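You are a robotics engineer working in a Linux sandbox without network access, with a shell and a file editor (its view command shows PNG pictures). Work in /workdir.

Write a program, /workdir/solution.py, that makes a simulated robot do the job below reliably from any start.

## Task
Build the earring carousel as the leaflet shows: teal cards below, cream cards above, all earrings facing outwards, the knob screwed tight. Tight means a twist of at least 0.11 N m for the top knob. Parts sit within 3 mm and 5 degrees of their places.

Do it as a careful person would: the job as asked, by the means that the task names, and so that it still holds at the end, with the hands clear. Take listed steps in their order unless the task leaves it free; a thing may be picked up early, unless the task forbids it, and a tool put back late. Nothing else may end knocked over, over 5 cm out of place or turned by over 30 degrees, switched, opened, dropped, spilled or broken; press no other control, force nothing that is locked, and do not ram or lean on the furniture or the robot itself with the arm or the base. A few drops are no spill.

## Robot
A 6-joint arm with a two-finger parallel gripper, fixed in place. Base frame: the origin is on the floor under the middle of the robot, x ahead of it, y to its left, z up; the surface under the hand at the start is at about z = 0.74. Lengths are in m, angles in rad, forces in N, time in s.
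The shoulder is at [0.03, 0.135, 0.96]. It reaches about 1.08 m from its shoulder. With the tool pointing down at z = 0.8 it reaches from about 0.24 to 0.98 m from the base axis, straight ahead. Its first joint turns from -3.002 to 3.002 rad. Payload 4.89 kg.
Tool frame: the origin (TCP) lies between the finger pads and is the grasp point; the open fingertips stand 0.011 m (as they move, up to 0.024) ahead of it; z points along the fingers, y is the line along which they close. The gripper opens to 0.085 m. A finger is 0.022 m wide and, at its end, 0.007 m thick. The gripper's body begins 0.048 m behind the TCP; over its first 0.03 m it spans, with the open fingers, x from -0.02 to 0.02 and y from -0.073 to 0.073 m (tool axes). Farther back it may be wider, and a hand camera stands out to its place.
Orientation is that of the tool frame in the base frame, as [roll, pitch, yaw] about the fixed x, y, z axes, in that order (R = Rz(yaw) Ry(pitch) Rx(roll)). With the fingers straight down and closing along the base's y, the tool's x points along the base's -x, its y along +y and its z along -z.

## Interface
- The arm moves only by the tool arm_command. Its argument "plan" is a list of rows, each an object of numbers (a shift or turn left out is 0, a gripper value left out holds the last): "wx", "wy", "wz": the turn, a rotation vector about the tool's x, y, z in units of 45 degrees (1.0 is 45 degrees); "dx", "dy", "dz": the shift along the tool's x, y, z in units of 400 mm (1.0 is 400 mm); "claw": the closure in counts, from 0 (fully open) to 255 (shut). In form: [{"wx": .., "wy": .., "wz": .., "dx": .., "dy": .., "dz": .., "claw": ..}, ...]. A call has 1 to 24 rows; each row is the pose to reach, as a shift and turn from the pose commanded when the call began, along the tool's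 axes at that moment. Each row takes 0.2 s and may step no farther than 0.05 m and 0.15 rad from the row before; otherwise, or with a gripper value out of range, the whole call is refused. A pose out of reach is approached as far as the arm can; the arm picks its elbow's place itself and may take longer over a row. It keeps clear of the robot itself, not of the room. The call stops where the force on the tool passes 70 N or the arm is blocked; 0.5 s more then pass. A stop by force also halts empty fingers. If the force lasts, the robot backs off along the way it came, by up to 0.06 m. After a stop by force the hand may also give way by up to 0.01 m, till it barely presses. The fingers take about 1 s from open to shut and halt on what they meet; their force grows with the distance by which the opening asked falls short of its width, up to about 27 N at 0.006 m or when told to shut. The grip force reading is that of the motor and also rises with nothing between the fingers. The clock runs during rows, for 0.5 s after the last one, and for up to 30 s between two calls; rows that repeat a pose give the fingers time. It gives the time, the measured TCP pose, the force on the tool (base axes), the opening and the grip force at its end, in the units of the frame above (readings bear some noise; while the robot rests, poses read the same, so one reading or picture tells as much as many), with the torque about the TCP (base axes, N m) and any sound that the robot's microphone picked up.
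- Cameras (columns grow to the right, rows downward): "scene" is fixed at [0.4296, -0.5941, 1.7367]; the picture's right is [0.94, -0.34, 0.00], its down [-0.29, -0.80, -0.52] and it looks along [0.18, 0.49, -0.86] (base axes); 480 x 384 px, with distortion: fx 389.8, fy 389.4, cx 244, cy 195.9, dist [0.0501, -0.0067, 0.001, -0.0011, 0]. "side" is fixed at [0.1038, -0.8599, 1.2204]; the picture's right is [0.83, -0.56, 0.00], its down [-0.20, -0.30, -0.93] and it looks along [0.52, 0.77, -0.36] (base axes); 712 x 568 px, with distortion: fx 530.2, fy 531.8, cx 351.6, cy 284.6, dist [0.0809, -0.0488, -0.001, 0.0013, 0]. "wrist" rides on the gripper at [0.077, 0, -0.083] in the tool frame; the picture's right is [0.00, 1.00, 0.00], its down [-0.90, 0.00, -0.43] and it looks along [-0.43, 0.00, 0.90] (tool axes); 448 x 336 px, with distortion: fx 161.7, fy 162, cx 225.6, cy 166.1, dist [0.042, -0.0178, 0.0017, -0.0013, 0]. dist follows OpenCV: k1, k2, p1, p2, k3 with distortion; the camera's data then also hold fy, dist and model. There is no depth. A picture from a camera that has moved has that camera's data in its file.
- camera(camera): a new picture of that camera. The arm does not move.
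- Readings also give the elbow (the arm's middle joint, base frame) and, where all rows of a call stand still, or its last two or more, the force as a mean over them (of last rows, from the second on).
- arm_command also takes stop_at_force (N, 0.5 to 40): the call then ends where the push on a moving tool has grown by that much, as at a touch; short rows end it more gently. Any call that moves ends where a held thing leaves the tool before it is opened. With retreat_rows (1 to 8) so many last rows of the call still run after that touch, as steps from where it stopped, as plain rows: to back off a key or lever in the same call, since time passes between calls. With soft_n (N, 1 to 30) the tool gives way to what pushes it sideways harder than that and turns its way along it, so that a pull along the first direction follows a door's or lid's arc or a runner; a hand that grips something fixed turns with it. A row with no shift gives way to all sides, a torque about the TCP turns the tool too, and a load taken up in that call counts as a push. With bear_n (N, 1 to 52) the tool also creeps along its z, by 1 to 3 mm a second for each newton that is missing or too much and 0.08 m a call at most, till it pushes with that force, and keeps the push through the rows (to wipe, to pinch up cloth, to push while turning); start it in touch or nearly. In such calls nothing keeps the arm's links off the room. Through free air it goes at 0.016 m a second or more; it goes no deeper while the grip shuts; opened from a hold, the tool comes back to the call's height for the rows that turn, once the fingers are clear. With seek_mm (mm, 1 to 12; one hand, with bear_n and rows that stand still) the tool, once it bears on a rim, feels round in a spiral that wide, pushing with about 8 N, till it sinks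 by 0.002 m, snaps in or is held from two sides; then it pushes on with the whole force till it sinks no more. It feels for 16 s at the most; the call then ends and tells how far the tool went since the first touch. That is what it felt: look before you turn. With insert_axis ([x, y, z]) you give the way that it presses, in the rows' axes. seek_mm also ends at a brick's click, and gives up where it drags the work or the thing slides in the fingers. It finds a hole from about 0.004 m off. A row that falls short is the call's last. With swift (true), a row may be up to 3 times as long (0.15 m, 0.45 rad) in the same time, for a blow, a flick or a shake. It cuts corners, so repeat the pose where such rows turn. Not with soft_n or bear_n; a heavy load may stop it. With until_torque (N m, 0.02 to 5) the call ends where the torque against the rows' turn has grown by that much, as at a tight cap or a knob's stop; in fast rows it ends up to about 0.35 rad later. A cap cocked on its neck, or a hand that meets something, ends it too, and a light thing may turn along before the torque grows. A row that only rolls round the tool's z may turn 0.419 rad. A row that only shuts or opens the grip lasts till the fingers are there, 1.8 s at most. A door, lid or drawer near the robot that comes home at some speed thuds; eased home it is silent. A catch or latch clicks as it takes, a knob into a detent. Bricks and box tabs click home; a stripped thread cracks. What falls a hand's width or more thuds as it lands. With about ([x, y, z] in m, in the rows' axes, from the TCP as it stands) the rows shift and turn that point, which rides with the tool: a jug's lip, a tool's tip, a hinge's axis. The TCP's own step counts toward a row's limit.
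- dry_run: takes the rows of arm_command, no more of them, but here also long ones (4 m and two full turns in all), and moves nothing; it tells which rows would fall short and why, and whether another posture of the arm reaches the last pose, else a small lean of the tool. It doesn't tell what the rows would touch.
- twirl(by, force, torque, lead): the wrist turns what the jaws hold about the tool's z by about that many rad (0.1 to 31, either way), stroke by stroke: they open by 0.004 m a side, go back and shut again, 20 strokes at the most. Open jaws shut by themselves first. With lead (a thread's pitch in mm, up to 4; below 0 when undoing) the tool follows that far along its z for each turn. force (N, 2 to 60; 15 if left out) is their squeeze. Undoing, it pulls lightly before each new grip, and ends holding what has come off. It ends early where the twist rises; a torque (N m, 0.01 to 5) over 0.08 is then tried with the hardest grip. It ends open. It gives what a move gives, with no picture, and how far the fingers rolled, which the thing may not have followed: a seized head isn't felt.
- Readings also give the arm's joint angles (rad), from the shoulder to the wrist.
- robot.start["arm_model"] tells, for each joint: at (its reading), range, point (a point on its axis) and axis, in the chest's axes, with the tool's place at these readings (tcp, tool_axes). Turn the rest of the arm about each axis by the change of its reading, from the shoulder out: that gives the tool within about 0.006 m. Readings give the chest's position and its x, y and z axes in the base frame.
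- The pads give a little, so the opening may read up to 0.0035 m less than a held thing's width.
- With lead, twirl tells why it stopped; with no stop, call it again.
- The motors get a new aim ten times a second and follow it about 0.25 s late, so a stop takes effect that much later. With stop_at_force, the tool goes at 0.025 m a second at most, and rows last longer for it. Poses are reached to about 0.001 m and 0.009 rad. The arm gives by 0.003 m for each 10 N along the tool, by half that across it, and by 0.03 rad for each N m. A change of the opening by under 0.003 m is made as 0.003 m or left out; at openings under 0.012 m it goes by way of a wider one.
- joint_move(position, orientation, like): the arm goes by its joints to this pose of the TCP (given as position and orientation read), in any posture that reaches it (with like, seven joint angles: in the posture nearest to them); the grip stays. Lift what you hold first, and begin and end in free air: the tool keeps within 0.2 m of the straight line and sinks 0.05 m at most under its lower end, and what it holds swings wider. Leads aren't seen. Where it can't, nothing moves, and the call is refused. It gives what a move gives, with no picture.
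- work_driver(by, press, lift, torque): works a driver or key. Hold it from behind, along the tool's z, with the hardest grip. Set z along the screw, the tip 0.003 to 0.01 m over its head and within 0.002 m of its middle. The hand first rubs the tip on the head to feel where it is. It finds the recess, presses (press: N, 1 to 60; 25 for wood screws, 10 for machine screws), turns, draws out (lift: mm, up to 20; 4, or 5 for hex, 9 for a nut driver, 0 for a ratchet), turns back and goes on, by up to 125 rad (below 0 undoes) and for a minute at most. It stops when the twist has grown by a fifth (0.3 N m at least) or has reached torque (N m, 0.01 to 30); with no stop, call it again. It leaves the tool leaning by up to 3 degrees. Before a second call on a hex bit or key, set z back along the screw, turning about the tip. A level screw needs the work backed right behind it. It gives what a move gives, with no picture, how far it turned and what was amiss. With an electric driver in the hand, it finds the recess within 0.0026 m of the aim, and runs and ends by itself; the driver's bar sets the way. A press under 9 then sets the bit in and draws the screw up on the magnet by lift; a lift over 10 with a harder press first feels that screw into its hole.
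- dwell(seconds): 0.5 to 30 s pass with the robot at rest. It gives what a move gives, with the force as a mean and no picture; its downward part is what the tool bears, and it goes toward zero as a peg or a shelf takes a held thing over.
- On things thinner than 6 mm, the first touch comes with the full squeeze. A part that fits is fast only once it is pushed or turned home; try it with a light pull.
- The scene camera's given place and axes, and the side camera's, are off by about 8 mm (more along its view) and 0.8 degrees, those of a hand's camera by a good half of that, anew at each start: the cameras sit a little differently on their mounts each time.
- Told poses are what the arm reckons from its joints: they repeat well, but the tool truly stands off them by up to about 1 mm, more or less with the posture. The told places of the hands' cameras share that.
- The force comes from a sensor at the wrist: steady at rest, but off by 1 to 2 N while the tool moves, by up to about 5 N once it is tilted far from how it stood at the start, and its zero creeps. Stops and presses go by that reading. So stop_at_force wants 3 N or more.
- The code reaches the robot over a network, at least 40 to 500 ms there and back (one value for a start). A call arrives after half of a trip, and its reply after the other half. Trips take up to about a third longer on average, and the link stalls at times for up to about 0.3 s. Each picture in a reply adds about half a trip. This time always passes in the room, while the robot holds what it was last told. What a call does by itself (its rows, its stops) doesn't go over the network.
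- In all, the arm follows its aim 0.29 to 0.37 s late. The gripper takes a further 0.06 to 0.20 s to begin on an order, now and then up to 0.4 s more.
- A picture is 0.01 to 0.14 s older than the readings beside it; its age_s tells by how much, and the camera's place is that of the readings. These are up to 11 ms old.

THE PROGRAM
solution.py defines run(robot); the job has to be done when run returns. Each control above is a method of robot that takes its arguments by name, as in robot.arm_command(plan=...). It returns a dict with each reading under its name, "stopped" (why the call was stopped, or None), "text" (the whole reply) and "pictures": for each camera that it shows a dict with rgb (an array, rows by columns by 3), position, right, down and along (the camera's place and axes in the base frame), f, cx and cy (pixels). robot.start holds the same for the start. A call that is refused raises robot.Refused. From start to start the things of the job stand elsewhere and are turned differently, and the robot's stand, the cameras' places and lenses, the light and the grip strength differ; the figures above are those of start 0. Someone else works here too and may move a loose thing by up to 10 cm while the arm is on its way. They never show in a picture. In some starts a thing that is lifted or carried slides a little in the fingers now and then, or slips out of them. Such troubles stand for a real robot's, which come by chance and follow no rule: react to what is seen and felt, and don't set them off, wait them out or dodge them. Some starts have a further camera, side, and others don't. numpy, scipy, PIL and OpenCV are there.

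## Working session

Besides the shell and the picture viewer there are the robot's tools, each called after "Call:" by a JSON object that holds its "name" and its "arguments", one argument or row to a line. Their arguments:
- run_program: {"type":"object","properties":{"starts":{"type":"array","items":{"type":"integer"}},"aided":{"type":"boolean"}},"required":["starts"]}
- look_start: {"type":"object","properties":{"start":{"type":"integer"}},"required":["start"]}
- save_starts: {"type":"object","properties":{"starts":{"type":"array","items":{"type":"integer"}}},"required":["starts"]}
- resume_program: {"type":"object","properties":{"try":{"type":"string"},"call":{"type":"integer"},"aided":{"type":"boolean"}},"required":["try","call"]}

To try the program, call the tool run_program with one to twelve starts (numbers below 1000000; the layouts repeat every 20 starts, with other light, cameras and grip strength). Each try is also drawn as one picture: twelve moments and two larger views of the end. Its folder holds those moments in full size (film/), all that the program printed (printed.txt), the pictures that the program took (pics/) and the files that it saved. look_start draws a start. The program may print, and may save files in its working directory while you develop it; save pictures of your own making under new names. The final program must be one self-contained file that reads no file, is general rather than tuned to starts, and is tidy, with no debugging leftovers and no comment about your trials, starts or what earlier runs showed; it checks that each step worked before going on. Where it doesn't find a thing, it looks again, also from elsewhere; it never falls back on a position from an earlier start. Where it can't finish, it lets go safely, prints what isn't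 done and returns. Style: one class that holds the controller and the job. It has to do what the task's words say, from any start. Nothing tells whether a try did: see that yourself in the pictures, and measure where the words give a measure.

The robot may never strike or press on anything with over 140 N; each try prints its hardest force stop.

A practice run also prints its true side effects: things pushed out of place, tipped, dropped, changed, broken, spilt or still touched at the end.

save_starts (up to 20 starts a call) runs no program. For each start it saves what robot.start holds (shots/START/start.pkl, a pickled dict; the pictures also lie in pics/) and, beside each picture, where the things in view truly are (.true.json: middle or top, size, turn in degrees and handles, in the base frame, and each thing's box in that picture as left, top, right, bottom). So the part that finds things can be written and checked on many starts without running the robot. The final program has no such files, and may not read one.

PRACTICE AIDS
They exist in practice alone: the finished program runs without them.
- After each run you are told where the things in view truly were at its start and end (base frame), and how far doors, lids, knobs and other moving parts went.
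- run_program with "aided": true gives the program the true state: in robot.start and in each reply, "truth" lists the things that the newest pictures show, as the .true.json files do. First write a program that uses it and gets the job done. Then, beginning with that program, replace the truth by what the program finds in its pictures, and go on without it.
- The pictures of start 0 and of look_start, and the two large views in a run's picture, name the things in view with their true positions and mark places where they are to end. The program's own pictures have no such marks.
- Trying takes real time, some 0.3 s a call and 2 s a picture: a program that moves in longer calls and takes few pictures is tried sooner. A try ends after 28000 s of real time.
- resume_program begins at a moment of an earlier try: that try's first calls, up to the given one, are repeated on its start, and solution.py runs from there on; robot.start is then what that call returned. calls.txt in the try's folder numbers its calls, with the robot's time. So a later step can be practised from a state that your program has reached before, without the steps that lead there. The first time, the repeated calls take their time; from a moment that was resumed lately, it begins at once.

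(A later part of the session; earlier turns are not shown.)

```bash
cd /workdir; cat src/a_geom.py src/b_vision.py
```

```text
"""Builds the earring carousel: ring, large tier, teal cards, spacer, small tier, knob, cream cards.

Every part is a set of convex prisms. The same models serve to measure the parts in the hand camera's
pictures, to plan grips and paths that touch nothing, and to check each step. Poses are 4 x 4 matrices.
A part's origin is the middle of its underside, and a card's earrings face along its x axis.
"""
import re
from functools import lru_cache, partial
from itertools import product, takewhile
from types import SimpleNamespace

import cv2
import numpy as np
from scipy import ndimage, sparse
from scipy.spatial import ConvexHull, cKDTree
from scipy.spatial.distance import cdist
from scipy.spatial.transform import Rotation

MM = 0.001
DEG = np.pi / 180
QUARTER = np.pi / 2
DOWN = np.diag([-1.0, 1.0, -1.0, 1.0])


# ------------------------------------------------------------------------------------------------ poses

def shift(x=0.0, y=0.0, z=0.0):
    pose = np.eye(4)
    pose[:3, 3] = x, y, z
    return pose


def turn(x=0.0, y=0.0, z=0.0):
    """The pose that turns by this rotation vector."""
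    pose = np.eye(4)
    pose[:3, :3] = cv2.Rodrigues(np.array([x, y, z], float))[0]
    return pose


def nudge(step):
    """The pose for a six-vector of shift and rotation vector."""
    return shift(*step[:3]) @ turn(*step[3:])


def inverse(pose):
    return np.linalg.inv(pose)


def step_between(a, b):
    """The six-vector that leads from pose a to pose b, along a's axes."""
    delta = inverse(a) @ b
    return np.r_[delta[:3, 3], Rotation.from_matrix(delta[:3, :3]).as_rotvec()]


def between(a, b, stride, angle):
    """Even steps from pose a to pose b, none longer than this stride or angle."""
    step = step_between(a, b)
    count = int(max(np.linalg.norm(step[:3]) / stride, np.linalg.norm(step[3:]) / angle)) + 1
    return [a @ nudge(step * k / count) for k in range(1, count + 1)]


def separation(a, b):
    """How far two poses differ, a radian counting as 50 mm."""
    return np.linalg.norm(step_between(a, b) * np.repeat([1, 50 * MM], 3))


def nearest_on(path, pose):
    """The pose on a path, or just beyond it, that comes nearest to a pose."""
    a, b = min(zip(path, path[1:]), key=lambda ends: separation(ends[0], pose) + separation(ends[1], pose))
    return min((a @ nudge(share * step_between(a, b)) for share in np.linspace(-1, 2, 151)),
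               key=lambda option: separation(option, pose))


def apply(pose, points):
    return np.asarray(points) @ pose[:3, :3].T + pose[:3, 3]


def unit(vectors):
    return vectors / (np.linalg.norm(vectors, axis=-1, keepdims=True) + 1e-12)


def wrap(angle, period=2 * np.pi):
    return (angle + period / 2) % period - period / 2


def heading(pose):
    return np.arctan2(pose[1, 0], pose[0, 0])


def apart(a, b, axes=2):
    """The level distance between two poses, or with three axes the whole distance."""
    return np.linalg.norm(a[:axes, 3] - b[:axes, 3])


def leaning(pose):
    """The angle between a pose's z axis and the vertical."""
    return np.arccos(np.clip(pose[2, 2], -1, 1))


def centred(pose):
    """A part's pose in the tool frame once the pads have brought its axis midway between them."""
    upright = turn(*np.cross(pose[:3, 2], unit(pose[:3, 2] * [1, 0, 1])))
    return shift(*pose[:3, 3] * [1, 0, 1]) @ upright @ shift(*-pose[:3, 3]) @ pose


def hand_at(point, yaw, tilt=0.0):
    """The tool at a point, fingers down. Yaw 0 has the camera towards -x; a positive tilt lowers the camera."""
    return shift(*point) @ turn(z=yaw) @ turn(y=-tilt) @ DOWN


# ------------------------------------------------------------------------------------------------ shapes, sizes in mm

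def prism(outline, bottom, top):
    """Corners of an upright prism: first those of the bottom face, then those of the top face."""
    outline = np.asarray(outline, float)
    return np.vstack([np.c_[outline, np.full(len(outline), z)] for z in (bottom, top)]) * MM


def cylinder(radius, bottom, top):
    angles = np.linspace(0, 2 * np.pi, 64 if radius > 50 else 24, endpoint=False)
    return prism(radius * np.c_[np.cos(angles), np.sin(angles)], bottom, top)


def block(x0, x1, y0, y1, bottom, top):
    return prism([(x0, y0), (x1, y0), (x1, y1), (x0, y1)], bottom, top)


def skin(corners, gap):
    """Points on a prism's surface, about gap apart."""
    def between(a, b):
        count = int(np.linalg.norm(b - a, axis=1).max() / gap) + 2
        return (a + np.linspace(0, 1, count)[:, None, None] * (b - a)).reshape(-1, 3)

    low, high = (between(face, np.roll(face, 1, axis=0)) for face in np.split(corners, 2))
    points = np.vstack([corners, low, high, between(low, high),
                        between(low, low.mean(axis=0)), between(high, high.mean(axis=0))])
    return points[np.unique(np.round(points / gap), axis=0, return_index=True)[1]]


def solid(corners, material=None, gap=4 * MM):
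    """A convex prism. Its outline is looked for in pictures only if it has a material."""
    centre = corners.mean(axis=0)
    return SimpleNamespace(corners=corners, material=material, skin=skin(corners, gap), centre=centre,
                           radius=np.linalg.norm(corners - centre, axis=1).max(),
                           planes=np.unique(ConvexHull(corners).equations.round(6), axis=0))


def shape(solids, rims=(), **sizes):
    """A rigid model: its solids, and as (corners, kind) the rims of holes, slots and bright patches on their tops."""
    points = np.vstack([part.skin for part in solids])
    centre = (points.min(axis=0) + points.max(axis=0)) / 2
    return SimpleNamespace(solids=solids, rims=list(rims), skin=points, centre=centre,
                           extent=np.linalg.norm(points - centre, axis=1).max(), **sizes)


def tier_shape(radius, orbit, height):
    quarters = [turn(z=k * QUARTER) for k in range(4)]
    pockets = [solid(apply(q, block(orbit - 6, orbit + 6, -30, 30, 6, 21)), "walnut") for q in quarters]
    holes = [apply(q, block(orbit - 2.8, orbit + 2.8, -27.1, 27.1, 21, 21)) for q in quarters]
    holes.append(cylinder(5.5, height, height))
    return shape([solid(cylinder(radius, 0, 6), "walnut"), solid(cylinder(16, 6, height), "walnut")] + pockets,
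                 [(hole, "hollow") for hole in holes], radius=radius * MM, height=height * MM, width=32.8 * MM,
                 hold=(height - 25) * MM, waist=(height - 13) * MM, sag=20 * MM,
                 seats=[q @ shift(orbit * MM, 0, 6 * MM) for q in quarters])


def rack_shape():
    places = [68 * k for k in range(-2, 3)]
    return shape([solid(block(-25, 25, -170, 170, 0, 7.5), "oak")]
                 + [solid(block(-6, 6, y - 30, y + 30, 8, 23)) for y in places],
                 radius=25 * MM, height=23 * MM, seats=[shift(0, y * MM, 8 * MM) for y in places])


def card_shape(colour):
    return shape([solid(block(-1, 1, -26, 26, 0, 68), colour)], radius=26 * MM, height=68 * MM, width=2 * MM,
                 hold=54 * MM, sag=9 * MM)


def round_shape(radius, height, material, hold, bore=None):
    """A cylinder. Its ends are bevelled, so its outline is that of a slightly shorter one."""
    rims = [(cylinder(bore, height, height), "hollow")] if bore else []
    if material == "brass":
        rims.append((cylinder(radius - 0.4, height - 0.2, height - 0.2), "brass top"))
    return shape([solid(cylinder(radius, 0.8, height - 0.8), material)], rims,
                 radius=radius * MM, height=height * MM, width=(2 * radius + 0.8) * MM, hold=hold * MM,
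                 waist=height / 2 * MM, sag=min(height - hold - 2, 20) * MM)


SHAPES = {
    "foot": shape([solid(cylinder(69.2, 0, 15.5), "black"), solid(cylinder(5, 16, 191)), solid(cylinder(3, 191, 203))],
                  radius=70 * MM, height=203 * MM),
    "ring": round_shape(16, 10, "brass", hold=2, bore=5.5),
    "large tier": tier_shape(75, 58, 40),
    "spacer": round_shape(10.8, 55, "walnut", hold=30, bore=5.5),
    "small tier": tier_shape(58, 40, 70),
    "knob": round_shape(12.4, 18, "brass", hold=4),
    "rack": rack_shape(),
    "teal card": card_shape("teal"),
    "cream card": card_shape("cream"),
    "other card": card_shape(None),
    "table edge": shape([solid(block(-60, 0, -600, 600, -0.1, 0), "table")]),
}
SEAT_HEIGHT = {"ring": 16 * MM, "large tier": 26 * MM, "spacer": 66 * MM, "small tier": 121 * MM, "knob": 192 * MM}
STUD_LENGTH = 12 * MM
SLOT_DEPTH = 15 * MM
FULL_OPENING = 85 * MM


def make(name, pose, base=None):
    """A thing in the world. Its base is the rack, tier or foot that it sits in or on, or None if it is loose."""
    return SimpleNamespace(name=name, model=SHAPES[name], pose=pose, base=base, lost=False, done=False)


def middle(thing):
    return apply(thing.pose, thing.model.centre)


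def resting(model, rotation, point):
    """The pose in which a model, so turned, rests on a level top with its middle over a point of that top."""
    pose = rotation @ shift(*-model.centre)
    return shift(*point) @ shift(z=-apply(pose, model.skin)[:, 2].min()) @ pose


def turned_over(model):
    """The half turns about a model's middle: none, and about its x, y and z."""
    return [shift(*model.centre) @ turn(*np.pi * axis) @ shift(*-model.centre) for axis in np.eye(4, 3, -1)]


def overlap(a, b):
    """Whether the middle of either of two upright things lies over the other's base, or nearly."""
    def outside(inner, outer):
        planes = outer.model.solids[0].planes
        return (planes[np.abs(planes[:, 2]) < 0.5] @ inverse(outer.pose) @ inner.pose[:, 3]).max()

    return min(outside(a, b), outside(b, a)) < 10 * MM


def fingertip(opening):
    """How far the fingertips stand ahead of the TCP: they swing forward as they close."""
    return np.sqrt((57.5 * MM) ** 2 - (opening / 2 - 5.5 * MM) ** 2) - 33 * MM


def pointing_at(point, yaw, tilt):
    """The shut hand with the lowest edge of its fingertips at a point."""
    return hand_at(point, yaw, tilt) @ shift(-np.sign(tilt) * 11 * MM, 0, -fingertip(0))


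@lru_cache(maxsize=None)
def hand_shape(opening):
    """The gripper in the tool frame, at an opening given in mm."""
    def across(outline, half_width):
        return prism(outline, -half_width, half_width)[:, [2, 0, 1]]

    def lengthwise(outline, half_width):
        return prism(outline, -half_width, half_width)[:, [0, 2, 1]]

    half, tip = opening / 2, fingertip(opening * MM) / MM
    knuckle = np.array([62 + 7 * (opening / 85) ** 0.5 + 1, -62 - 28 * opening / 85])
    pads, backs, links = [], [], []
    for side in (np.array([1, 1]), np.array([-1, 1])):
        pad = [(half, tip), (half + 7, tip), (half + 7, tip - 37.5), (half, tip - 37.5)]
        back = [(half + 7, tip - 6), (half + 14, tip - 7), (half + 14, tip - 40), (half + 7, tip - 40)]
        link = [(half + 1, tip - 38), (half + 30, tip - 42), knuckle + (5 * opening / 85, 4),
                knuckle - (6, 6), (30, -92), (7, -80)]
        pads.append(solid(across(np.array(pad) * side, 11), "black"))
        backs.append(solid(across(np.array(back) * side, 8)))
        links.append(solid(across(np.array(link) * side, 18), gap=8 * MM))
    palm = solid(across([(-20, -48), (20, -48), (43, -83), (38, -105), (-38, -105), (-43, -83)], 18), gap=8 * MM)
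    rear = [solid(corners, gap=8 * MM) for corners in (
        cylinder(39, -190, -104),
        block(-56, -30, -17, 17, -123, -85),
        lengthwise([(77, -118), (100, -107), (90, -84), (63, -97)], 14),
        lengthwise([(36, -130), (72, -114), (68, -104), (36, -119)], 6))]
    return shape(pads + backs + links + [palm], fingers=np.vstack([s.skin for s in pads + backs]),
                 body=np.vstack([s.skin for s in links + [palm] + rear]))


# ------------------------------------------------------------------------------------------------ pictures

TABLE_COLOUR = np.array([128.0, 144.0, 162.0])
PRINTED, LETTERED = 0.2, 0.15
CREAM = unit(np.array([1.0, 0.94, 0.8]))
# For each material a measure of colour that rises where the material ends, and the least rise per pixel at an edge.
CONTRAST = {
    "walnut": (lambda c: c @ [-0.5, 0.0, 1.0], 8),
    "oak": (lambda c: c @ [-0.7, 0.0, 1.0], 8),
    "brass": (lambda c: c @ [-0.3, 0.0, 1.0], 6),
    "brass top": (lambda c: c @ [-1.0, 0.0, 0.5], 6),
    "black": (lambda c: c @ [0.2, 0.4, 0.4], 8),
    "hollow": (lambda c: c @ [0.8, 0.4, 0.0], 5),
    "table": (lambda c: c @ [1.0, 0.0, -1.0], 5),
    "teal": (lambda c: c @ [1.0, -0.5, -0.4], 5),
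    "cream": (lambda c: np.linalg.norm(np.cross(c, CREAM), axis=-1) - 0.3 * c @ CREAM, 4),
}
# Each material's log(red / green), log(green / blue) and log brightness, and how much these vary.
TONES = {
    "black": ((0.04, 0.01, 4.15), (0.05, 0.05, 0.35)),
    "walnut": ((0.27, 0.18, 4.1), (0.07, 0.12, 0.35)),
    "oak": ((0.19, 0.27, 4.65), (0.06, 0.1, 0.3)),
    "brass": ((0.15, 0.55, 4.7), (0.14, 0.25, 0.5)),
    "teal": ((-0.42, 0.06, 4.4), (0.2, 0.1, 0.4)),
    "cream": ((0.09, 0.1, 4.8), (0.06, 0.08, 0.4)),
}


def resemblance(colours, material):
    """How much each of these colours looks like a material, from 0 to 1."""
    red, green, blue = np.moveaxis(np.log(np.maximum(colours, 0) + 10), -1, 0)
    mean, spread = TONES[material]
    tones = np.stack([red - green, green - blue, (red + green + blue) / 3], axis=-1)
    return 1 / (1 + (np.sum(((tones - mean) / spread) ** 2, axis=-1) / 7) ** 2)


def likeness(colours, material):
    """How much a patch of colours looks like a material, from 0 to 1."""
    return resemblance(np.median(colours, axis=0), material) if len(colours) else 0.0


def pinhole(picture):
    """The picture without its lens distortion."""
    lens = np.array([[picture["f"], 0, picture["cx"]], [0, picture.get("fy", picture["f"]), picture["cy"]], [0, 0, 1]])
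    rgb = np.asarray(picture["rgb"], np.float32)
    maps = cv2.initUndistortRectifyMap(lens, np.array(picture.get("dist", np.zeros(5)), float), None, lens,
                                       rgb.shape[1::-1], cv2.CV_32FC1)
    valid = (maps[0] >= 0) & (maps[0] <= rgb.shape[1] - 1) & (maps[1] >= 0) & (maps[1] <= rgb.shape[0] - 1)
    return SimpleNamespace(rgb=cv2.remap(rgb, *maps, cv2.INTER_LANCZOS4, borderMode=cv2.BORDER_REPLICATE),
                           focal=lens.diagonal()[:2], centre=lens[:2, 2], valid=valid)


def project(view, points):
    """Pixels of points that are given in the camera's frame."""
    return points[..., :2] / np.maximum(points[..., 2:], 5 * MM) * view.focal + view.centre


def pick_pixels(mask, pixels):
    """The mask's values at these pixels; false outside the picture."""
    cells = np.round(pixels).astype(int)
    within = (cells >= 0).all(axis=-1) & (cells < mask.shape[::-1]).all(axis=-1)
    cells[~within] = 0
    return within & mask[cells[..., 1], cells[..., 0]]


def colours_at(view, pixels):
    """Colours at a two-dimensional array of pixels."""
    pixels = pixels.astype(np.float32)
    return cv2.remap(view.rgb, pixels[..., 0], pixels[..., 1], cv2.INTER_CUBIC, borderMode=cv2.BORDER_REPLICATE)
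< truncated lines 347-389 >
...* MM, -1, evidence).mean(axis=1)
        area += size * (evidence != 0).mean(axis=1)
    return worth, area


def best_silhouette(views, model, turns, centres, freedom, floor):
    """Breeds the best pose from seeds, varying them along and about the base axes that freedom names."""
    random = np.random.default_rng(0)
    for scale in np.geomspace(1, 0.05, 10):
        best = np.tile(np.argsort(-silhouette_worth(views, model, turns, centres, floor)[0])[:50], 20)
        steps = random.normal(size=(len(best), 6)) * np.repeat([8 * MM, 25 * DEG], 3) * scale * freedom
        steps[:50] = 0
        turns, centres = Rotation.from_rotvec(steps[:, 3:]) * turns[best], centres[best] + steps[:, :3]
    return shift(*centres[0]) @ turn(*turns[0].as_rotvec()) @ shift(*-model.centre)


def pattern(face):
    """How far a card's face differs from smooth shading: over PRINTED for a front, under it for a back seen well."""
    core = face[3:-3, 11:-2]
    seen = np.isfinite(core[..., 0])
    if seen.sum() < 100:
        return PRINTED
    ramps = np.column_stack([np.ones(seen.sum()), *np.nonzero(seen)])
    shading = ramps @ np.linalg.lstsq(ramps, core[seen], rcond=None)[0]
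    return max(np.quantile(np.linalg.norm(core[seen] - shading, axis=1), 0.75), PRINTED * (seen.mean() < 0.6))


def lettering(face):
    """How clearly a line of print runs along the top of a card's face. At its proper top, this exceeds LETTERED."""
    return np.ptp(np.median(np.nan_to_num(face[4:-4, 23:31, 0]), axis=0))


def hidden(part, eye, points, margin, behind=False):
    """Which lines of sight pass through a solid before their point, or with behind anywhere. All in its frame."""
    rays = points - eye
    hit = np.linalg.norm(np.cross(unit(rays), part.centre - eye), axis=1) < part.radius + margin
    if hit.any():
        slope = rays[hit] @ part.planes[:, :3].T
        slope[np.abs(slope) < 1e-9] = 1e-9
        reach = (margin - part.planes[:, :3] @ eye - part.planes[:, 3]) / slope
        enter, leave = np.where(slope < 0, reach, 0).max(axis=1), np.where(slope > 0, reach, np.inf).min(axis=1)
        hit[hit] = (enter < leave) & (behind | (enter < 1))
    return hit


def cut_near(corners, pose):
    """The corners of what is left of a prism in front of the camera."""
    depth = apply(pose, corners)[:, 2] - 20 * MM
    low, high = np.split(np.arange(len(corners)), 2)
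    start, end = np.r_[low, high, low], np.r_[np.roll(low, 1), np.roll(high, 1), high]
    start, end = (ends[depth[start] * depth[end] < 0] for ends in (start, end))
    share = depth[start] / (depth[start] - depth[end])
    return np.vstack([corners[depth >= 0], corners[start] + share[:, None] * (corners[end] - corners[start])])


def outline(view, corners, pose):
    """Points along the outline of a convex body as the camera sees it, and their outward normals in the picture."""
    pixels = project(view, apply(pose, corners))
    start = cv2.convexHull(pixels.astype(np.float32), returnPoints=False)[:, 0]
    end = np.roll(start, -1)
    sides = pixels[end] - pixels[start]
    lengths = np.linalg.norm(sides, axis=1)
    counts = np.where(lengths > 1.0, np.clip(np.round(lengths / 2.5), 1, 40), 0).astype(int)
    side = np.repeat(np.arange(len(start)), counts)
    share = (np.arange(len(side)) - np.repeat(np.cumsum(counts) - counts, counts) + 0.5) / counts[side]
    points = corners[start[side]] + share[:, None] * (corners[end[side]] - corners[start[side]])
    return points, unit(sides[side] @ np.array([[0.0, -1.0], [1.0, 0.0]]))


def unhidden(points, eye, pose, others, margin, material=None):
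    """Which points of a model no other model hides, nor backs with the same material. Points and eye in its frame."""
    keep = np.ones(len(points), bool)
    for other, place in others:
        into = inverse(place) @ pose
        there, seen_from = apply(into, points), apply(into, eye)
        lifted = there + 1.5 * margin * unit(seen_from - there)
        for part in other.solids:
            keep &= ~hidden(part, seen_from, lifted, margin, behind=material is not None and part.material == material)
    return keep


def visible_edges(view, model, pose, others, hollows=True):
    """The edges of a model that should show in a view, as (points, normals, material).

    others lists (model, pose) of what may hide them. Poses are in the camera's frame.
    """
    eye = inverse(pose)[:3, 3]
    pieces = [(part.corners, part.material, part) for part in model.solids if part.material]
    pieces += [(rim, kind, None) for rim, kind in model.rims
               if unit(eye - rim[0])[2] > 0.25 and (hollows or kind != "hollow")]
    edges = []
    for corners, material, owner in pieces:
        corners = cut_near(corners, pose)
        if len(corners) < 4:
            continue
        points, normals = outline(view, corners, pose)
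        pixels = project(view, apply(pose, points))
        keep = pick_pixels(view.valid, pixels + 5 * normals) & pick_pixels(view.valid, pixels - 5 * normals)
        if material == "brass" and any(piece[1] == "brass top" for piece in pieces):
            keep &= points[:, 2] < corners[-1, 2] - MM
        if not keep.any():
            continue
        margin = 1.3 * np.linalg.norm(points.mean(axis=0) - eye) / view.focal[0]
        for part in model.solids:
            if part is not owner and (owner is not None or part.corners[:, 2].max() > corners[0, 2] + MM):
                keep &= ~hidden(part, eye, points, margin, behind=owner is not None)
        keep[keep] = unhidden(points[keep], eye, pose, others, margin, material)
        if keep.any():
            edges.append((points[keep], normals[keep], material))
    return edges


def visible_surface(view, model, pose, others):
    """The pixels of points on a model's first solid that show in a view, away from the solid's outline."""
    base = model.solids[0]
    points = base.centre + 0.8 * (base.skin[::1 + len(base.skin) // 200] - base.centre)
    points = points[(apply(pose, points)[:, 2] > 15 * MM) & pick_pixels(view.valid, project(view, apply(pose, points)))]
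    points = points[unhidden(points, inverse(pose)[:3, 3], pose, others, 2 * MM)]
    return project(view, apply(pose, points))


def find_edges(view, pixels, normals, material, reach):
    """How far along its normal each edge point truly lies, in pixels, and whether an edge was found there."""
    measure, least = CONTRAST[material]
    offsets = np.arange(-reach - 1.0, reach + 1.01, 0.25)
    line = pixels[:, None] + offsets[None, :, None] * normals[:, None]
    aside = 0.6 * normals[:, None, ::-1] * [1, -1]
    profile = measure((colours_at(view, line + aside) + colours_at(view, line - aside)) / 2)
    rise = 4 * ndimage.gaussian_filter1d(profile, 2.0, axis=1, order=1)[:, 3:-3]
    peak = np.clip(rise.argmax(axis=1), 1, rise.shape[1] - 2)
    before, top, after = (rise[np.arange(len(peak)), peak + k] for k in (-1, 0, 1))
    fraction = np.clip(0.5 * (before - after) / np.minimum(before - 2 * top + after, -1e-6), -1, 1)
    return offsets[peak + 3] + 0.25 * fraction, (top >= np.maximum(before, after)) & (top > least)


def align(sights, spread, reaches):
    """Fits parameters so that models' edges meet those in the pictures.

    A sight is (view, model, place, others): place(parameters) is the model's pose in the camera's frame.
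    spread is how far each parameter may plausibly be from zero. Glare and blur make all edges of a material seem
    to lie a little farther in or out, so that is fitted along. Returns the parameters, the number of edge points
    that were confirmed and the number that should have been.
    """
    count = len(spread)
    values, firmness = np.zeros(count), np.r_[spread, np.full(len(CONTRAST), 0.5)] ** -2
    for reach in reaches:
        rows, misses, expected = [np.zeros((0, len(firmness)))], [np.zeros(0)], 0
        for view, model, place, others in sights:
            pose = place(values)
            varied = [place(values + 1e-5 * change) for change in np.eye(count)]
            for points, normals, material in visible_edges(view, model, pose, others, hollows=reach <= 3):
                pixels = project(view, apply(pose, points))
                miss, found = find_edges(view, pixels, normals, material, reach)
                slopes = [((project(view, apply(p, points)) - pixels) * normals).sum(axis=1) / 1e-5 for p in varied]
                rows.append(np.transpose(slopes + [np.full(len(miss), m == material) for m in CONTRAST])[found])
                misses.append(miss[found])
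                expected += len(miss)
        rows, misses = np.vstack(rows), np.concatenate(misses)
        change = np.zeros(len(firmness))
        for scale in np.geomspace(reach, max(0.35, reach / 6), 5):
            weights = 1 / (1 + ((misses - rows @ change) / scale) ** 2) / 0.5 ** 2
            change = np.linalg.solve(rows.T * weights @ rows + np.diag(firmness),
                                     rows.T * weights @ misses - np.r_[values, np.zeros(len(CONTRAST))] * firmness)
        values = values + change[:count]
    return values, np.sum(np.abs(misses) < 0.9), expected


def even_regions(rgb, usable):
    """A picture's smoothed log colours, its regions of even colour as labels, and the size and tone of each region."""
    smooth = cv2.GaussianBlur(np.log(np.maximum(rgb, 0) + 12), (0, 0), 1.3)
    slope = np.sqrt(sum(cv2.Sobel(smooth, cv2.CV_32F, *d, scale=1 / 8) ** 2 for d in ((1, 0), (0, 1))).sum(axis=2))
    regions = ndimage.label(ndimage.binary_opening((slope < 0.035) & usable, iterations=2))[0]
    sizes = np.bincount(regions.ravel())
    return smooth, regions, sizes, {k: np.median(smooth[regions == k], axis=0) for k in np.flatnonzero(sizes > 60) if k}


def white_balance(view):
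    """Gains that give the table its usual colour. It is the bluest of the large even regions."""
    sizes, tones = even_regions(view.rgb, view.valid)[2:]
    main = max(tones, key=lambda k: tones[k] @ [-1, 0, 1] + 0.2 * np.log(sizes[k]))
    return (TABLE_COLOUR / (np.exp(tones[main]) - 12)).astype(np.float32)


def bare_table(rgb, usable):
    """The pixels that show the bare table."""
    def alike(change, darkest):
        bright = change.mean(axis=-1)
        return ((change @ [1, 0, -1] < 0.11) & (np.abs(change @ [1, -2, 1]) < 0.16) & (change @ [1, 0, -1] > -0.3)
                & (bright > darkest) & (bright < 0.3))

    smooth, regions, _, tones = even_regions(rgb, usable)
    usual = np.log(TABLE_COLOUR + 12)
    core = np.isin(regions, [k for k in tones if alike(tones[k] - usual, -0.55)])
    weight = cv2.GaussianBlur(core.astype(np.float32), (0, 0), 5)[..., None]
    nearby = (cv2.GaussianBlur(smooth * core[..., None], (0, 0), 5) + 1e-3 * usual) / (weight + 1e-3)
    sharp = cv2.GaussianBlur(np.log(np.maximum(rgb, 0) + 12), (0, 0), 0.8)
    table = ndimage.binary_opening(usable & alike(sharp - nearby, -0.42))
    return ndimage.binary_propagation(core & table, mask=table)


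# ------------------------------------------------------------------------------------------------ maps of the table

CELL = 4 * MM
MAP_CORNER = np.array([-0.3, -1.3])
MAP_SIZE = (425, 650)
MAP_POINTS = MAP_CORNER + CELL * np.stack(np.indices(MAP_SIZE), axis=-1)


def cells_of(points):
    """The map's cells under these points, as an index."""
    cells = np.clip(np.round((points[..., :2] - MAP_CORNER) / CELL), 0, np.subtract(MAP_SIZE, 1)).astype(int)
    return cells[..., 0], cells[..., 1]


def onto_map(view, camera, mask, height):
    """A mask of a picture, cast onto the level plane at a height."""
    lens = np.array([[view.focal[0], 0, view.centre[0]], [0, view.focal[1], view.centre[1]], [0, 0, 1]])
    plane = np.array([[0, CELL, MAP_CORNER[0]], [CELL, 0, MAP_CORNER[1]], [0, 0, height], [0, 0, 1]])
    return cv2.warpPerspective(mask.astype(np.float32), lens @ inverse(camera)[:3] @ plane, MAP_SIZE[::-1],
                               flags=cv2.INTER_LINEAR | cv2.WARP_INVERSE_MAP) > 0.5


def hull_of(points):
    """The cells of the map that lie within the convex hull of points."""
    cells = np.stack(cells_of(points)[::-1], axis=-1).astype(np.int32)
    return cv2.fillConvexPoly(np.zeros(MAP_SIZE, np.uint8), cv2.convexHull(cells), 1) > 0


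def depth_within(mask):
    """How far inside a map's mask each cell lies; below zero outside."""
    return CELL * (ndimage.distance_transform_edt(mask) - ndimage.distance_transform_edt(~mask))


def cheapest_path(cost, start, end):
    """A smooth path between two points over a map of costs."""
    cost, points = cost[::2, ::2], MAP_POINTS[::2, ::2].reshape(-1, 2)
    nodes = np.arange(cost.size).reshape(cost.shape)
    steps = [step for step in product(range(-2, 3), repeat=2) if np.gcd(*step) == 1]
    heads = np.concatenate([nodes[2:-2, 2:-2].ravel() for _ in steps])
    tails = np.concatenate([np.roll(nodes, step, (0, 1))[2:-2, 2:-2].ravel() for step in steps])
    weights = (cost.flat[heads] + cost.flat[tails]) * np.linalg.norm(points[heads] - points[tails], axis=1)
    first, last = (np.linalg.norm(points - point, axis=1).argmin() for point in (start, end))
    before = sparse.csgraph.dijkstra(sparse.csr_matrix((weights, (heads, tails)), (cost.size,) * 2), indices=first,
                                     return_predecessors=True)[1]
    trail = [last]
    while trail[0] != first:
        trail.insert(0, before[trail[0]])
    path = np.vstack([start, points[trail[1:-1]], end])
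    for _ in range(3):
        path[1:-1] = (path[:-2] + 2 * path[1:-1] + path[2:]) / 4
    return path


def lengths_along(points):
    return np.r_[0, np.cumsum(np.linalg.norm(np.diff(points, axis=0), axis=1) + 1e-9)]


def resample(points, marks, at):
    """Rows of points that lie at rising marks, interpolated at other marks."""
    return np.column_stack([np.interp(at, marks, column) for column in np.transpose(points)])


def footprint_peaks(taken, model, yaws, count):
    """The places and yaws at which a model's underside best matches the taken cells, with free cells around."""
    base = model.solids[0].corners
    half = int(np.linalg.norm(base, axis=1).max() / CELL) + 6
    scores = []
    for yaw in yaws:
        inner = np.zeros((2 * half + 1,) * 2, np.uint8)
        rim = (apply(turn(z=yaw), base)[:, 1::-1] / CELL + half) * 16
        cv2.fillConvexPoly(inner, cv2.convexHull(rim.astype(np.int32)), 1, shift=4)
        gap = ndimage.distance_transform_edt(1 - inner)
        core, around = ndimage.binary_erosion(inner), (gap > 1.5) & (gap < 4.5)
        scores.append(cv2.filter2D(taken.astype(np.float32), -1, core / core.sum() - around / around.sum()))
    best = np.max(scores, axis=0)
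    peaks = []
    while len(peaks) < count and best.max() > 0.3:
        cell = np.unravel_index(best.argmax(), MAP_SIZE)
        peaks.append((MAP_POINTS[cell], yaws[np.argmax([score[cell] for score in scores])]))
        best[np.linalg.norm(MAP_POINTS - MAP_POINTS[cell], axis=-1) < max(half * CELL * 0.6, 30 * MM)] = 0
    return peaks
```

```bash
cd /workdir; sed -n 68,118p src/b_vision.py; cat src/c_arm.py
```

```text
def colours_at(view, pixels):
    """Colours at a two-dimensional array of pixels."""
    pixels = pixels.astype(np.float32)
    return cv2.remap(view.rgb, pixels[..., 0], pixels[..., 1], cv2.INTER_CUBIC, borderMode=cv2.BORDER_REPLICATE)


def cover(view, model, pose):
    """The pixels that a model covers, its pose given in the camera's frame."""
    mask = np.zeros(view.valid.shape, np.uint8)
    for part in model.solids:
        points = apply(pose, part.corners)
        if points[:, 2].max() > 20 * MM:
            cv2.fillConvexPoly(mask, cv2.convexHull(np.round(project(view, points)).astype(np.int32)), 1)
    return mask > 0


def sight_lines(view):
    """For each pixel the point that it shows at a depth of 1, in the camera's frame."""
    pixels = np.stack(np.indices(view.valid.shape)[::-1], axis=-1)
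    return np.dstack([(pixels - view.centre) / view.focal, np.ones(view.valid.shape)])


def depth_image(view, model, pose):
    """The depth at which each pixel shows a model, whose pose is given in the camera's frame."""
    depth, lines, eye = np.full(view.valid.shape, np.inf), sight_lines(view), inverse(pose)[:3, 3]
    for part in model.solids:
        mask = cover(view, SimpleNamespace(solids=[part]), pose)
        slope = lines[mask] @ pose[:3, :3] @ part.planes[:, :3].T
        reach = -(part.planes[:, :3] @ eye + part.planes[:, 3]) / np.minimum(slope, -1e-9)
        depth[mask] = np.minimum(depth[mask], np.where(slope < -0.02, reach, 0).max(axis=1))
    return depth


def silhouette_worth(views, model, turns, centres, floor):
    """For many poses of a model at once: the sum of the views' evidence over its silhouettes, and their area."""
    hull = ConvexHull(np.vstack([part.corners for part in model.solids]))
    a, b, c = hull.points[hull.simplices].transpose(1, 0, 2)
    facets, rotations = np.cross(b - a, c - a) / 4, turns.as_matrix()
    samples = np.random.default_rng(0).permutation(model.skin)[:150] - model.centre
    points = centres[:, None] + samples @ rotations.transpose(0, 2, 1)
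    worth, area = np.zeros((2, len(centres)))
    for view in views:
        local = apply(inverse(view.camera), points)
        columns, rows = np.clip(np.round(project(view, local)), 0, np.subtract(view.valid.shape[::-1], 1)).astype(int).T
        evidence = view.evidence[rows, columns].T * (local[..., 2] < view.depth[rows, columns].T + 3 * MM)
        size = np.abs(np.einsum("ni,nij->nj", unit(centres - view.camera[:3, 3]), rotations) @ facets.T).sum(axis=1)
        worth += size * np.where(points[..., 2] < floor - 2 * MM, -1, evidence).mean(axis=1)
        area += size * (evidence != 0).mean(axis=1)
    return worth, area




# ------------------------------------------------------------------------------------------------ the robot and its job

UPPER_ARM, FOREARM, WRIST_ASIDE, WRIST_LINK, WRIST_TO_TCP = 0.425, 0.392, 0.127, 0.1, 0.242
LINK_RADIUS = 0.066
ROLL_LIMIT = 2.9
# The higher the upper arm rises, the less it can swing before it meets the robot's body: rises, and their limits.
SWING_RIGHT = (0.64, 0.77, 1.02, 1.6, 1.7), (-2.5, -2.05, -1.75, -1.75, -1.65)
SWING_LEFT = (1.7, 1.8), (1.7, 0.5)
LEVEL = 55 * DEG
CAMERA_MOUNT = shift(0.077, 0, -0.083) @ turn(y=-25.5 * DEG) @ turn(z=QUARTER)
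TABLE_HEIGHT = 0.74
TALLEST = 0.34
PEDESTAL = np.array([0.19, 0.19, 0.8])
ROWS_PER_CALL = 24
ROW_TURN = 0.125
ROW_KEYS = ("dx", "dy", "dz", "wx", "wy", "wz")
ROW_UNITS = np.array([0.4, 0.4, 0.4, np.pi / 4, np.pi / 4, np.pi / 4])
ROOM = 20 * MM
HOVER = 40 * MM
SPARE = 18 * MM
TILTS = np.array([0, 15, -15, 30, -30, 40, -40, 48]) * DEG
WIDE_TILTS = np.array([0, 25, -25, 45, -45, 60, -60, 70, -70]) * DEG
PUSH_TILTS = np.array([0, 20, -20, 42, -42]) * DEG
YAWS = np.arange(16) * np.pi / 8
ATTEMPTS = 8
PRESS_DEPTH = 3 * MM
FOOTHOLD, RUN_UP, STROKE = 10 * MM, 55 * MM, 70 * MM
TIGHT = 0.16
# How far a pose may be off along and about its axes: on the table, a card in its slot, and between the pads.
LOOSE = np.array([10 * MM, 10 * MM, 0, 0, 0, 5 * DEG])
SLACK = np.array([0.3 * MM, 1 * MM, 0.5 * MM, 0.5 * DEG, 1 * DEG, 0.5 * DEG])
SLIDE = np.array([0.3 * MM, 0.3 * MM, 3 * MM, 0, 0.5 * DEG, 5 * DEG])
SKID = np.array([3 * MM, 0.3 * MM, 3 * MM, 0, 2 * DEG, 5 * DEG])
# Where to try next, in mm, when a part lands on a rim.
ROUND_OFFSETS = [(0, 0)] + [(r * np.cos(a), r * np.sin(a)) for r in (1.3, 3.2) for a in np.arange(0, 6, 1.05) + r]
CARD_OFFSETS = ([(0, side * y) for y in (1.2, 2.4, 0.6, 1.8, 3.6, 3, 4.8, 6) for side in (-1, 1)]
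                + [(x, y) for y in (0, -1.2, 1.2) for x in (0, -1.7, 1.7)])


class CarouselBuilder:
    """Controls the arm, keeps track of the things on the table and builds the carousel."""

    def __init__(self, robot):
        self.robot = robot
        self.reading = robot.start
        self.shoulder = np.add(robot.start["chest position"], robot.start["arm_model"]["point"][0])
        self.aim = self.tool()
        self.opening = FULL_OPENING
        self.mount = CAMERA_MOUNT
        self.gains = white_balance(pinhole(robot.start["pictures"]["wrist"]))
        self.last_view = None
        self.table = TABLE_HEIGHT
        self.things = []
        self.missed, self.poked = [], []
        self.edge, self.edge_length = shift(-1, 0, TABLE_HEIGHT) @ turn(z=np.pi), 0.0
        self.clutter_gap = np.zeros(MAP_SIZE)
        self.clutter_top = np.full(MAP_SIZE, TABLE_HEIGHT + TALLEST)
        self.held = None
        self.in_hand = None

    # -------------------------------------------------------------------------------------------- the arm

    def tool(self):
        """The measured pose of the tool."""
        rotation = Rotation.from_euler("xyz", self.reading["orientation"]).as_rotvec()
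        return shift(*self.reading["position"]) @ turn(*rotation)

    def wrist(self, pose):
        """The wrist at a tool pose: its place from the shoulder, the arm's swing, its link's way and its roll."""
        place = pose[:3, 3] - WRIST_TO_TCP * pose[:3, 2] - self.shoulder
        swing = np.arctan2(place[1], place[0]) - np.arcsin(min(WRIST_ASIDE / np.hypot(*place[:2]), 1))
        link = np.cross(pose[:3, 2], turn(z=swing)[:3, 1])
        return place, swing, link, np.arctan2(link @ pose[:3, 1], -link @ pose[:3, 0])

    def links(self, pose):
        """The arm at a tool pose: points along its links, its stretch and its wrist's roll. None if out of reach."""
        wrist, swing, link, roll = self.wrist(pose)
        ahead, left, up = turn(z=swing)[:3, :3].T
        bend = wrist - WRIST_LINK * unit(link)
        end = bend - WRIST_ASIDE * left
        span = np.linalg.norm(end)
        if not (np.hypot(*wrist[:2]) > 0.27 and np.linalg.norm(link) > 0.24 and 0.2 < span < 0.806):
            return None
        rise = np.arctan2(end[2], end @ ahead) + np.arccos((UPPER_ARM ** 2 + span ** 2 - FOREARM ** 2)
                                                           / (2 * UPPER_ARM * span))
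        elbow = UPPER_ARM * (np.cos(rise) * ahead + np.sin(rise) * up)
        forearm = end - elbow
        nod = np.arctan2(forearm @ ahead, forearm[2]) % (2 * np.pi) + np.arctan2(link[2], link @ ahead)
        if not (-1.0 < nod < 4.68 and np.interp(rise, *SWING_RIGHT) < swing < np.interp(rise, *SWING_LEFT)):
            return None
        bones = [(0.135 * left, elbow + 0.135 * left), (elbow, end), (end - 0.03 * left, bend),
                 (bend - 0.03 * unit(link), wrist), (wrist - 0.03 * pose[:3, 2], wrist + 0.04 * pose[:3, 2])]
        bones = [np.linspace(a, b, int(np.linalg.norm(b - a) / 0.02) + 2) + self.shoulder for a, b in bones]
        hand = apply(pose, [np.zeros(3), CAMERA_MOUNT[:3, 3]])
        if min(cdist(hand, np.vstack(bones[:2])).min(), cdist(hand[:, :2], [self.shoulder[:2]]).min() - 0.03) < 0.14:
            return None
        return SimpleNamespace(points=np.vstack(bones), span=span, roll=roll, fold=-pose[:3, 2] @ left)

    def can_reach(self, pose):
        """Whether the arm can take a pose. A hand that lies nearly level must also be able to tip there on the spot."""
        if any(apart(pose, other, 3) < 0.05 and pose[:3, 2] @ other[:3, 2] > 0.9 for other in self.missed):
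            return False
        shares = (1, 0.85, 0.7, 0.5, 0.3) if leaning(pose @ DOWN) > LEVEL else (1,)
        postures = (self.links(self.less_tipped(pose, share)) for share in shares)
        return all(posture and abs(posture.roll) < ROLL_LIMIT for posture in postures)

    def less_tipped(self, pose, share):
        return self.from_polar(self.polar(pose) * [1, 1, 1, 1, share, share]) if share < 1 else pose

    def plan_for(self, poses):
        """The rows that lead to these poses from the one last commanded. A turn may go on past the half."""
        steps = [step_between(self.aim, pose) for pose in poses]
        for before, step in zip(steps, steps[1:]):
            if np.linalg.norm(step[3:] - before[3:]) > np.pi:
                step[3:] -= 2 * np.pi * unit(step[3:])
        return [dict(zip(ROW_KEYS, (step / ROW_UNITS).tolist())) for step in steps]

    def drive(self, poses, openings=None, retrace=True, **options):
        """Runs the tool through these poses, one a row. Returns whether it went all the way without a touch."""
        rows = [(pose, opening) for a, b, opening in zip([self.aim] + poses, poses, openings or [None] * len(poses))
                for pose in between(a, b, 48 * MM, 0.14)]
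        for first in range(0, len(rows), ROWS_PER_CALL):
            batch, widths = map(list, zip(*rows[first:first + ROWS_PER_CALL]))
            plan = self.plan_for(batch)
            for row, opening in zip(plan, widths):
                if opening is not None:
                    self.opening, row["claw"] = opening, round(255 * (1 - opening / FULL_OPENING))
            self.reading = self.robot.arm_command(plan=plan, **options)
            stop = self.reading["stopped"]
            if stop and "as much as was asked" in stop:
                self.aim = nearest_on([self.aim] + batch, self.tool())
                return False
            if stop:
                self.aim = self.tool()
                self.missed += [self.aim] if "blocked" in stop else []
                raise RuntimeError(f"the arm {stop}")
            trail, self.aim = [self.aim] + batch, batch[-1]
            if self.held and not self.gripping(self.held):
                raise RuntimeError(f"the {self.held.name} has left the fingers")
            error = step_between(self.aim, self.tool())
            if np.linalg.norm(error[:3]) > 15 * MM or np.linalg.norm(error[3:]) > 4 * DEG:
                self.aim = self.tool()
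                if retrace:
                    self.missed.append(poses[-1])
                    reached = np.argmin([separation(self.aim, pose) for pose in trail[1:]])
                    self.drive(trail[reached::-1], retrace=False)
                raise RuntimeError("the arm did not get where it was sent")
            if not options and len(batch) > 3:
                # The commanded pose is only known by adding up the steps, so it is kept near the measured one.
                self.aim = self.aim @ nudge(error * np.where(np.abs(error) > [1.3 * MM] * 3 + [9e-3] * 3, 0.7, 0.2))
        return True

    def gripping(self, thing):
        """Whether the fingers stand about as far apart as they do on this thing."""
        return abs(self.reading["width"] - thing.model.width) < max(thing.model.width / 3, MM)

    def glide(self, target, stride=20 * MM, **options):
        """Moves in a straight line. Returns whether it went all the way."""
        return self.drive(between(self.aim, target, stride, ROW_TURN), **options)

    def rise(self, height, stride=20 * MM):
        self.glide(shift(z=height) @ self.aim, stride)

    def set_opening(self, opening):
        self.drive([self.aim] * 3, [opening] * 3)

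    def within_reach(self, pose):
        """The pose, drawn towards the middle of the arm's reach or stood more upright as far as it has to be."""
        if self.links(pose):
            return pose
        distance, bearing = self.polar(pose)[:2]
        outward = np.array([4 * MM * np.sign(0.55 - distance), 0, 0, 0, 0, 0])
        forward = -np.sign(bearing) * 6 * MM / distance * np.array([0, 1, 0, 1, 0, 0])
        for k in range(1, 75):
            for option in (self.from_polar(self.polar(pose) + k * outward), self.less_tipped(pose, max(1 - k / 50, 0)),
                           self.from_polar(self.polar(pose) + k * forward)):
                if self.links(option):
                    return option
        return pose

    def polar(self, pose):
        """A pose as distance and bearing from the first joint, height, yaw as the wrist counts it, and lean."""
        x, y = pose[:2, 3] - self.shoulder[:2]
        axis = np.cross(pose[:3, 2], [0, 0, 1])
        lean = unit(axis) * np.arctan2(np.linalg.norm(axis), -pose[2, 2])
        _, swing, _, roll = self.wrist(pose)
        yaw = swing - roll + wrap(heading(turn(*-lean) @ pose @ DOWN) - swing + roll)
        return np.r_[np.hypot(x, y), np.arctan2(y, x), pose[2, 3], yaw, apply(turn(z=-yaw), lean)[:2]]

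    def from_polar(self, point):
        distance, bearing, z, yaw, *lean = point
        x, y = self.shoulder[:2] + distance * np.array([np.cos(bearing), np.sin(bearing)])
        return shift(x, y, z) @ turn(z=yaw) @ turn(*lean) @ DOWN

    def along(self, corners, stride):
        """Poses along a path that is straight between polar corners, eased at both ends."""
        points = resample(corners, np.arange(len(corners)), np.linspace(0, len(corners) - 1, 4 * len(corners) + 20))
        fine = [self.within_reach(self.from_polar(point)) for point in points]
        steps = np.array([step_between(a, b) for a, b in zip(fine, fine[1:])])
        rows = np.r_[0, np.cumsum(np.maximum(np.linalg.norm(steps[:, :3], axis=1) / stride,
                                             np.linalg.norm(steps[:, 3:], axis=1) / ROW_TURN) + 1e-9)]
        count = int(rows[-1]) + 3
        pace = np.cumsum(np.minimum(1, 0.4 * np.minimum(np.arange(1, count + 1), np.arange(count, 0, -1))))
        paced = resample(points, rows, pace / pace[-1] * rows[-1])
        return [self.within_reach(self.from_polar(point)) for point in paced]

    def route(self, thing, start, end):
        """A level path for a thing between two points: over bare table, in easy reach and clear of the edge."""
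        room = np.minimum(self.room(thing), 1.05 - np.linalg.norm(MAP_POINTS - self.shoulder[:2], axis=-1))
        cost = (1 + 10 * np.maximum(1 - room / (thing.model.radius + 2.5 * ROOM), 0) ** 2
                + 15 * (self.beyond_edge(MAP_POINTS) < min(self.beyond_edge(start), self.beyond_edge(end)) - ROOM))
        if thing is not self.held:
            cost += 200 * np.maximum(1 - room / thing.model.extent, 0)
        return cheapest_path(cost, start[:2], end[:2])

    def stations(self, origin, target):
        """Polar points of the way between two poses, before heights are chosen. A load keeps over bare table."""
        start, end = self.polar(origin), self.polar(target)
        turning = np.linalg.norm((end - start)[3:])
        for pose in origin, target:
            if leaning(pose @ DOWN) > LEVEL and turning > 0.3 and apart(origin, target) > MM:
                via = self.less_tipped(pose, 0.3)
                return np.vstack([self.stations(origin, via), self.stations(via, target)])
        shares = np.linspace(0, 1, int(max(apart(origin, target) / 0.015, turning / 0.15)) + 3)
        points = resample([start, end], [0, 1], shares)
        if self.held and apart(origin, target) > 30 * MM:
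            centre = apply(self.in_hand, self.held.model.centre)
            path = self.route(self.held, apply(origin, centre), apply(target, centre))
            lengths = lengths_along(path)
            points[:, 3:] = resample([start[3:], end[3:]], [0.1, 0.9], shares)
            for point, place in zip(points, resample(path, lengths, shares * lengths[-1])):
                x, y = place - self.from_polar(point)[:2, :3] @ centre - self.shoulder[:2]
                point[:2] = np.hypot(x, y), np.arctan2(y, x)
        return points

    def rehearse(self, path):
        """Has the robot check a path without moving. The end of one that it can't follow is shunned from then on."""
        poses = path[::-(len(path) // ROWS_PER_CALL + 1)][::-1]
        report = self.robot.dry_run(plan=self.plan_for(poses)).get("would fall short") or ""
        rows = [int(row) for row in re.findall(r"\d+", report.split("(")[0])]
        if len(rows) > 2 or len(poses) in rows:
            self.missed.append(path[-1])
            raise RuntimeError("the arm can't get there")

    def travel(self, target, opening=None):
        """Goes to the target, on the way no higher than it takes to keep clear."""
        opening = self.opening if opening is None else opening
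        widest, obstacles = max(self.opening, opening), self.obstacles(self.held)
        ends = [(pose, self.gaps(pose, width, obstacles, loaded=True))
                for pose, width in ((self.aim, self.opening), (target, opening))]
        points = self.stations(self.aim, target)
        for point in points[1:-1]:
            pose = self.from_polar(point)
            least = np.minimum(np.minimum(*(gaps - MM + 0.15 * separation(pose, end) for end, gaps in ends)), 15 * MM)
            for point[2] in np.arange(point[2], max(point[2] + MM, self.table + 0.5), 10 * MM):
                if np.all(self.gaps(self.within_reach(self.from_polar(point)), widest, obstacles, loaded=True) > least):
                    break
        heights = ndimage.maximum_filter1d(points[:, 2], 3)
        points[:, 2] = np.minimum(np.maximum.accumulate(heights), np.maximum.accumulate(heights[::-1])[::-1])
        corners = np.vstack([self.polar(self.aim), points, self.polar(target)])
        path = self.along(corners, (35 if self.held else 45) * MM) + [target]
        self.rehearse(path)
        clear = np.argmax([pose[2, 3] > points[0, 2] - 10 * MM for pose in path])
        self.drive(path, [self.opening] * clear + [opening] * (len(path) - clear))

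    # -------------------------------------------------------------------------------------------- keeping clear

    def obstacles(self, but=None):
        points = [apply(thing.pose, thing.model.skin) for thing in self.things if thing is not but]
        return cKDTree(np.vstack(points + [np.zeros((1, 3))]))

    def beyond_edge(self, points):
        """How far points lie beyond the table's near edge."""
        return (points[..., :2] - self.edge[:2, 3]) @ self.edge[:2, 0]

    def table_top(self):
        """The cells of the map that lie on the table and under no clutter."""
        sideways = np.abs((MAP_POINTS - self.edge[:2, 3]) @ self.edge[:2, 1])
        return (self.clutter_gap > 0) & (self.beyond_edge(MAP_POINTS) < 0) & (sideways < self.edge_length / 2)

    def room(self, but=None):
        """For each cell of the map, how far it is to anything but bare table; below zero inside such a thing."""
        bare = self.table_top()
        for thing in self.things:
            if thing is not but:
                bare &= ~hull_of(apply(thing.pose, thing.model.skin))
        return depth_within(bare)

    def gaps(self, pose, opening, obstacles, loaded=False):
        """Margins at a pose: of reach; fingers, hand, arm and load to the things; all to furniture and clutter."""
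        posture, hand = self.links(pose), hand_shape(round(opening / MM))
        arm = posture.points if posture else apply(pose, [[0, 0, -WRIST_TO_TCP]])
        # Fingertips may come close to what a part stands on, so they count as a little higher than they are.
        fingers, body = apply(pose, hand.fingers) + [0, 0, 6 * MM], apply(pose, hand.body)
        load = body[:1]
        if loaded and self.held:
            load = apply(pose @ self.in_hand, self.held.model.skin[::3])
            load = np.vstack([load, load - [0, 0, self.held.model.sag]])

        def to_things(points, radius=0.0):
            return obstacles.query(points, distance_upper_bound=ROOM + radius)[0].min() - radius

        def to_furniture(points, radius=0.0):
            to_table = apply(inverse(self.edge), points)[:, ::2].max(axis=1)
            return np.minimum(to_table, (np.abs(points) - PEDESTAL).max(axis=1)).min() - radius

        def to_clutter(points, radius=0.0):
            cells = cells_of(points)
            return np.maximum(self.clutter_gap[cells], points[:, 2] - self.clutter_top[cells]).min() - radius

        whole = np.vstack([fingers, body, load])
        return np.minimum(ROOM, [1 if posture else -1,
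                                 to_things(fingers), to_things(body), to_things(arm, LINK_RADIUS), to_things(load),
                                 *(min(to(whole), to(arm, LINK_RADIUS)) for to in (to_furniture, to_clutter))])

    def effort(self, pose, opening, obstacles, leeway=0.0):
        """How awkward a pose is; infinite if it can't be taken. Clutter is mapped too large: leeway allows for it."""
        if not self.can_reach(pose):
            return np.inf
        gaps, posture = self.gaps(pose, opening, obstacles), self.links(pose)
        if min(gaps[:-1].min(), gaps[-1] + leeway) < 4 * MM:
            return np.inf
        return (2 * np.sum((1 - gaps / ROOM) ** 2) + 0.3 * max(abs(posture.roll) - 2, 0)
                + 10 * max(0.33 - posture.span, 0, posture.span - 0.77, posture.fold - 0.65))

    def detour(self, pose):
        """A small cost for the way from where the hand is."""
        change = np.abs(self.polar(pose) - self.polar(self.aim))
        return 0.06 * change[3] + 0.3 * change[:3].sum()
```

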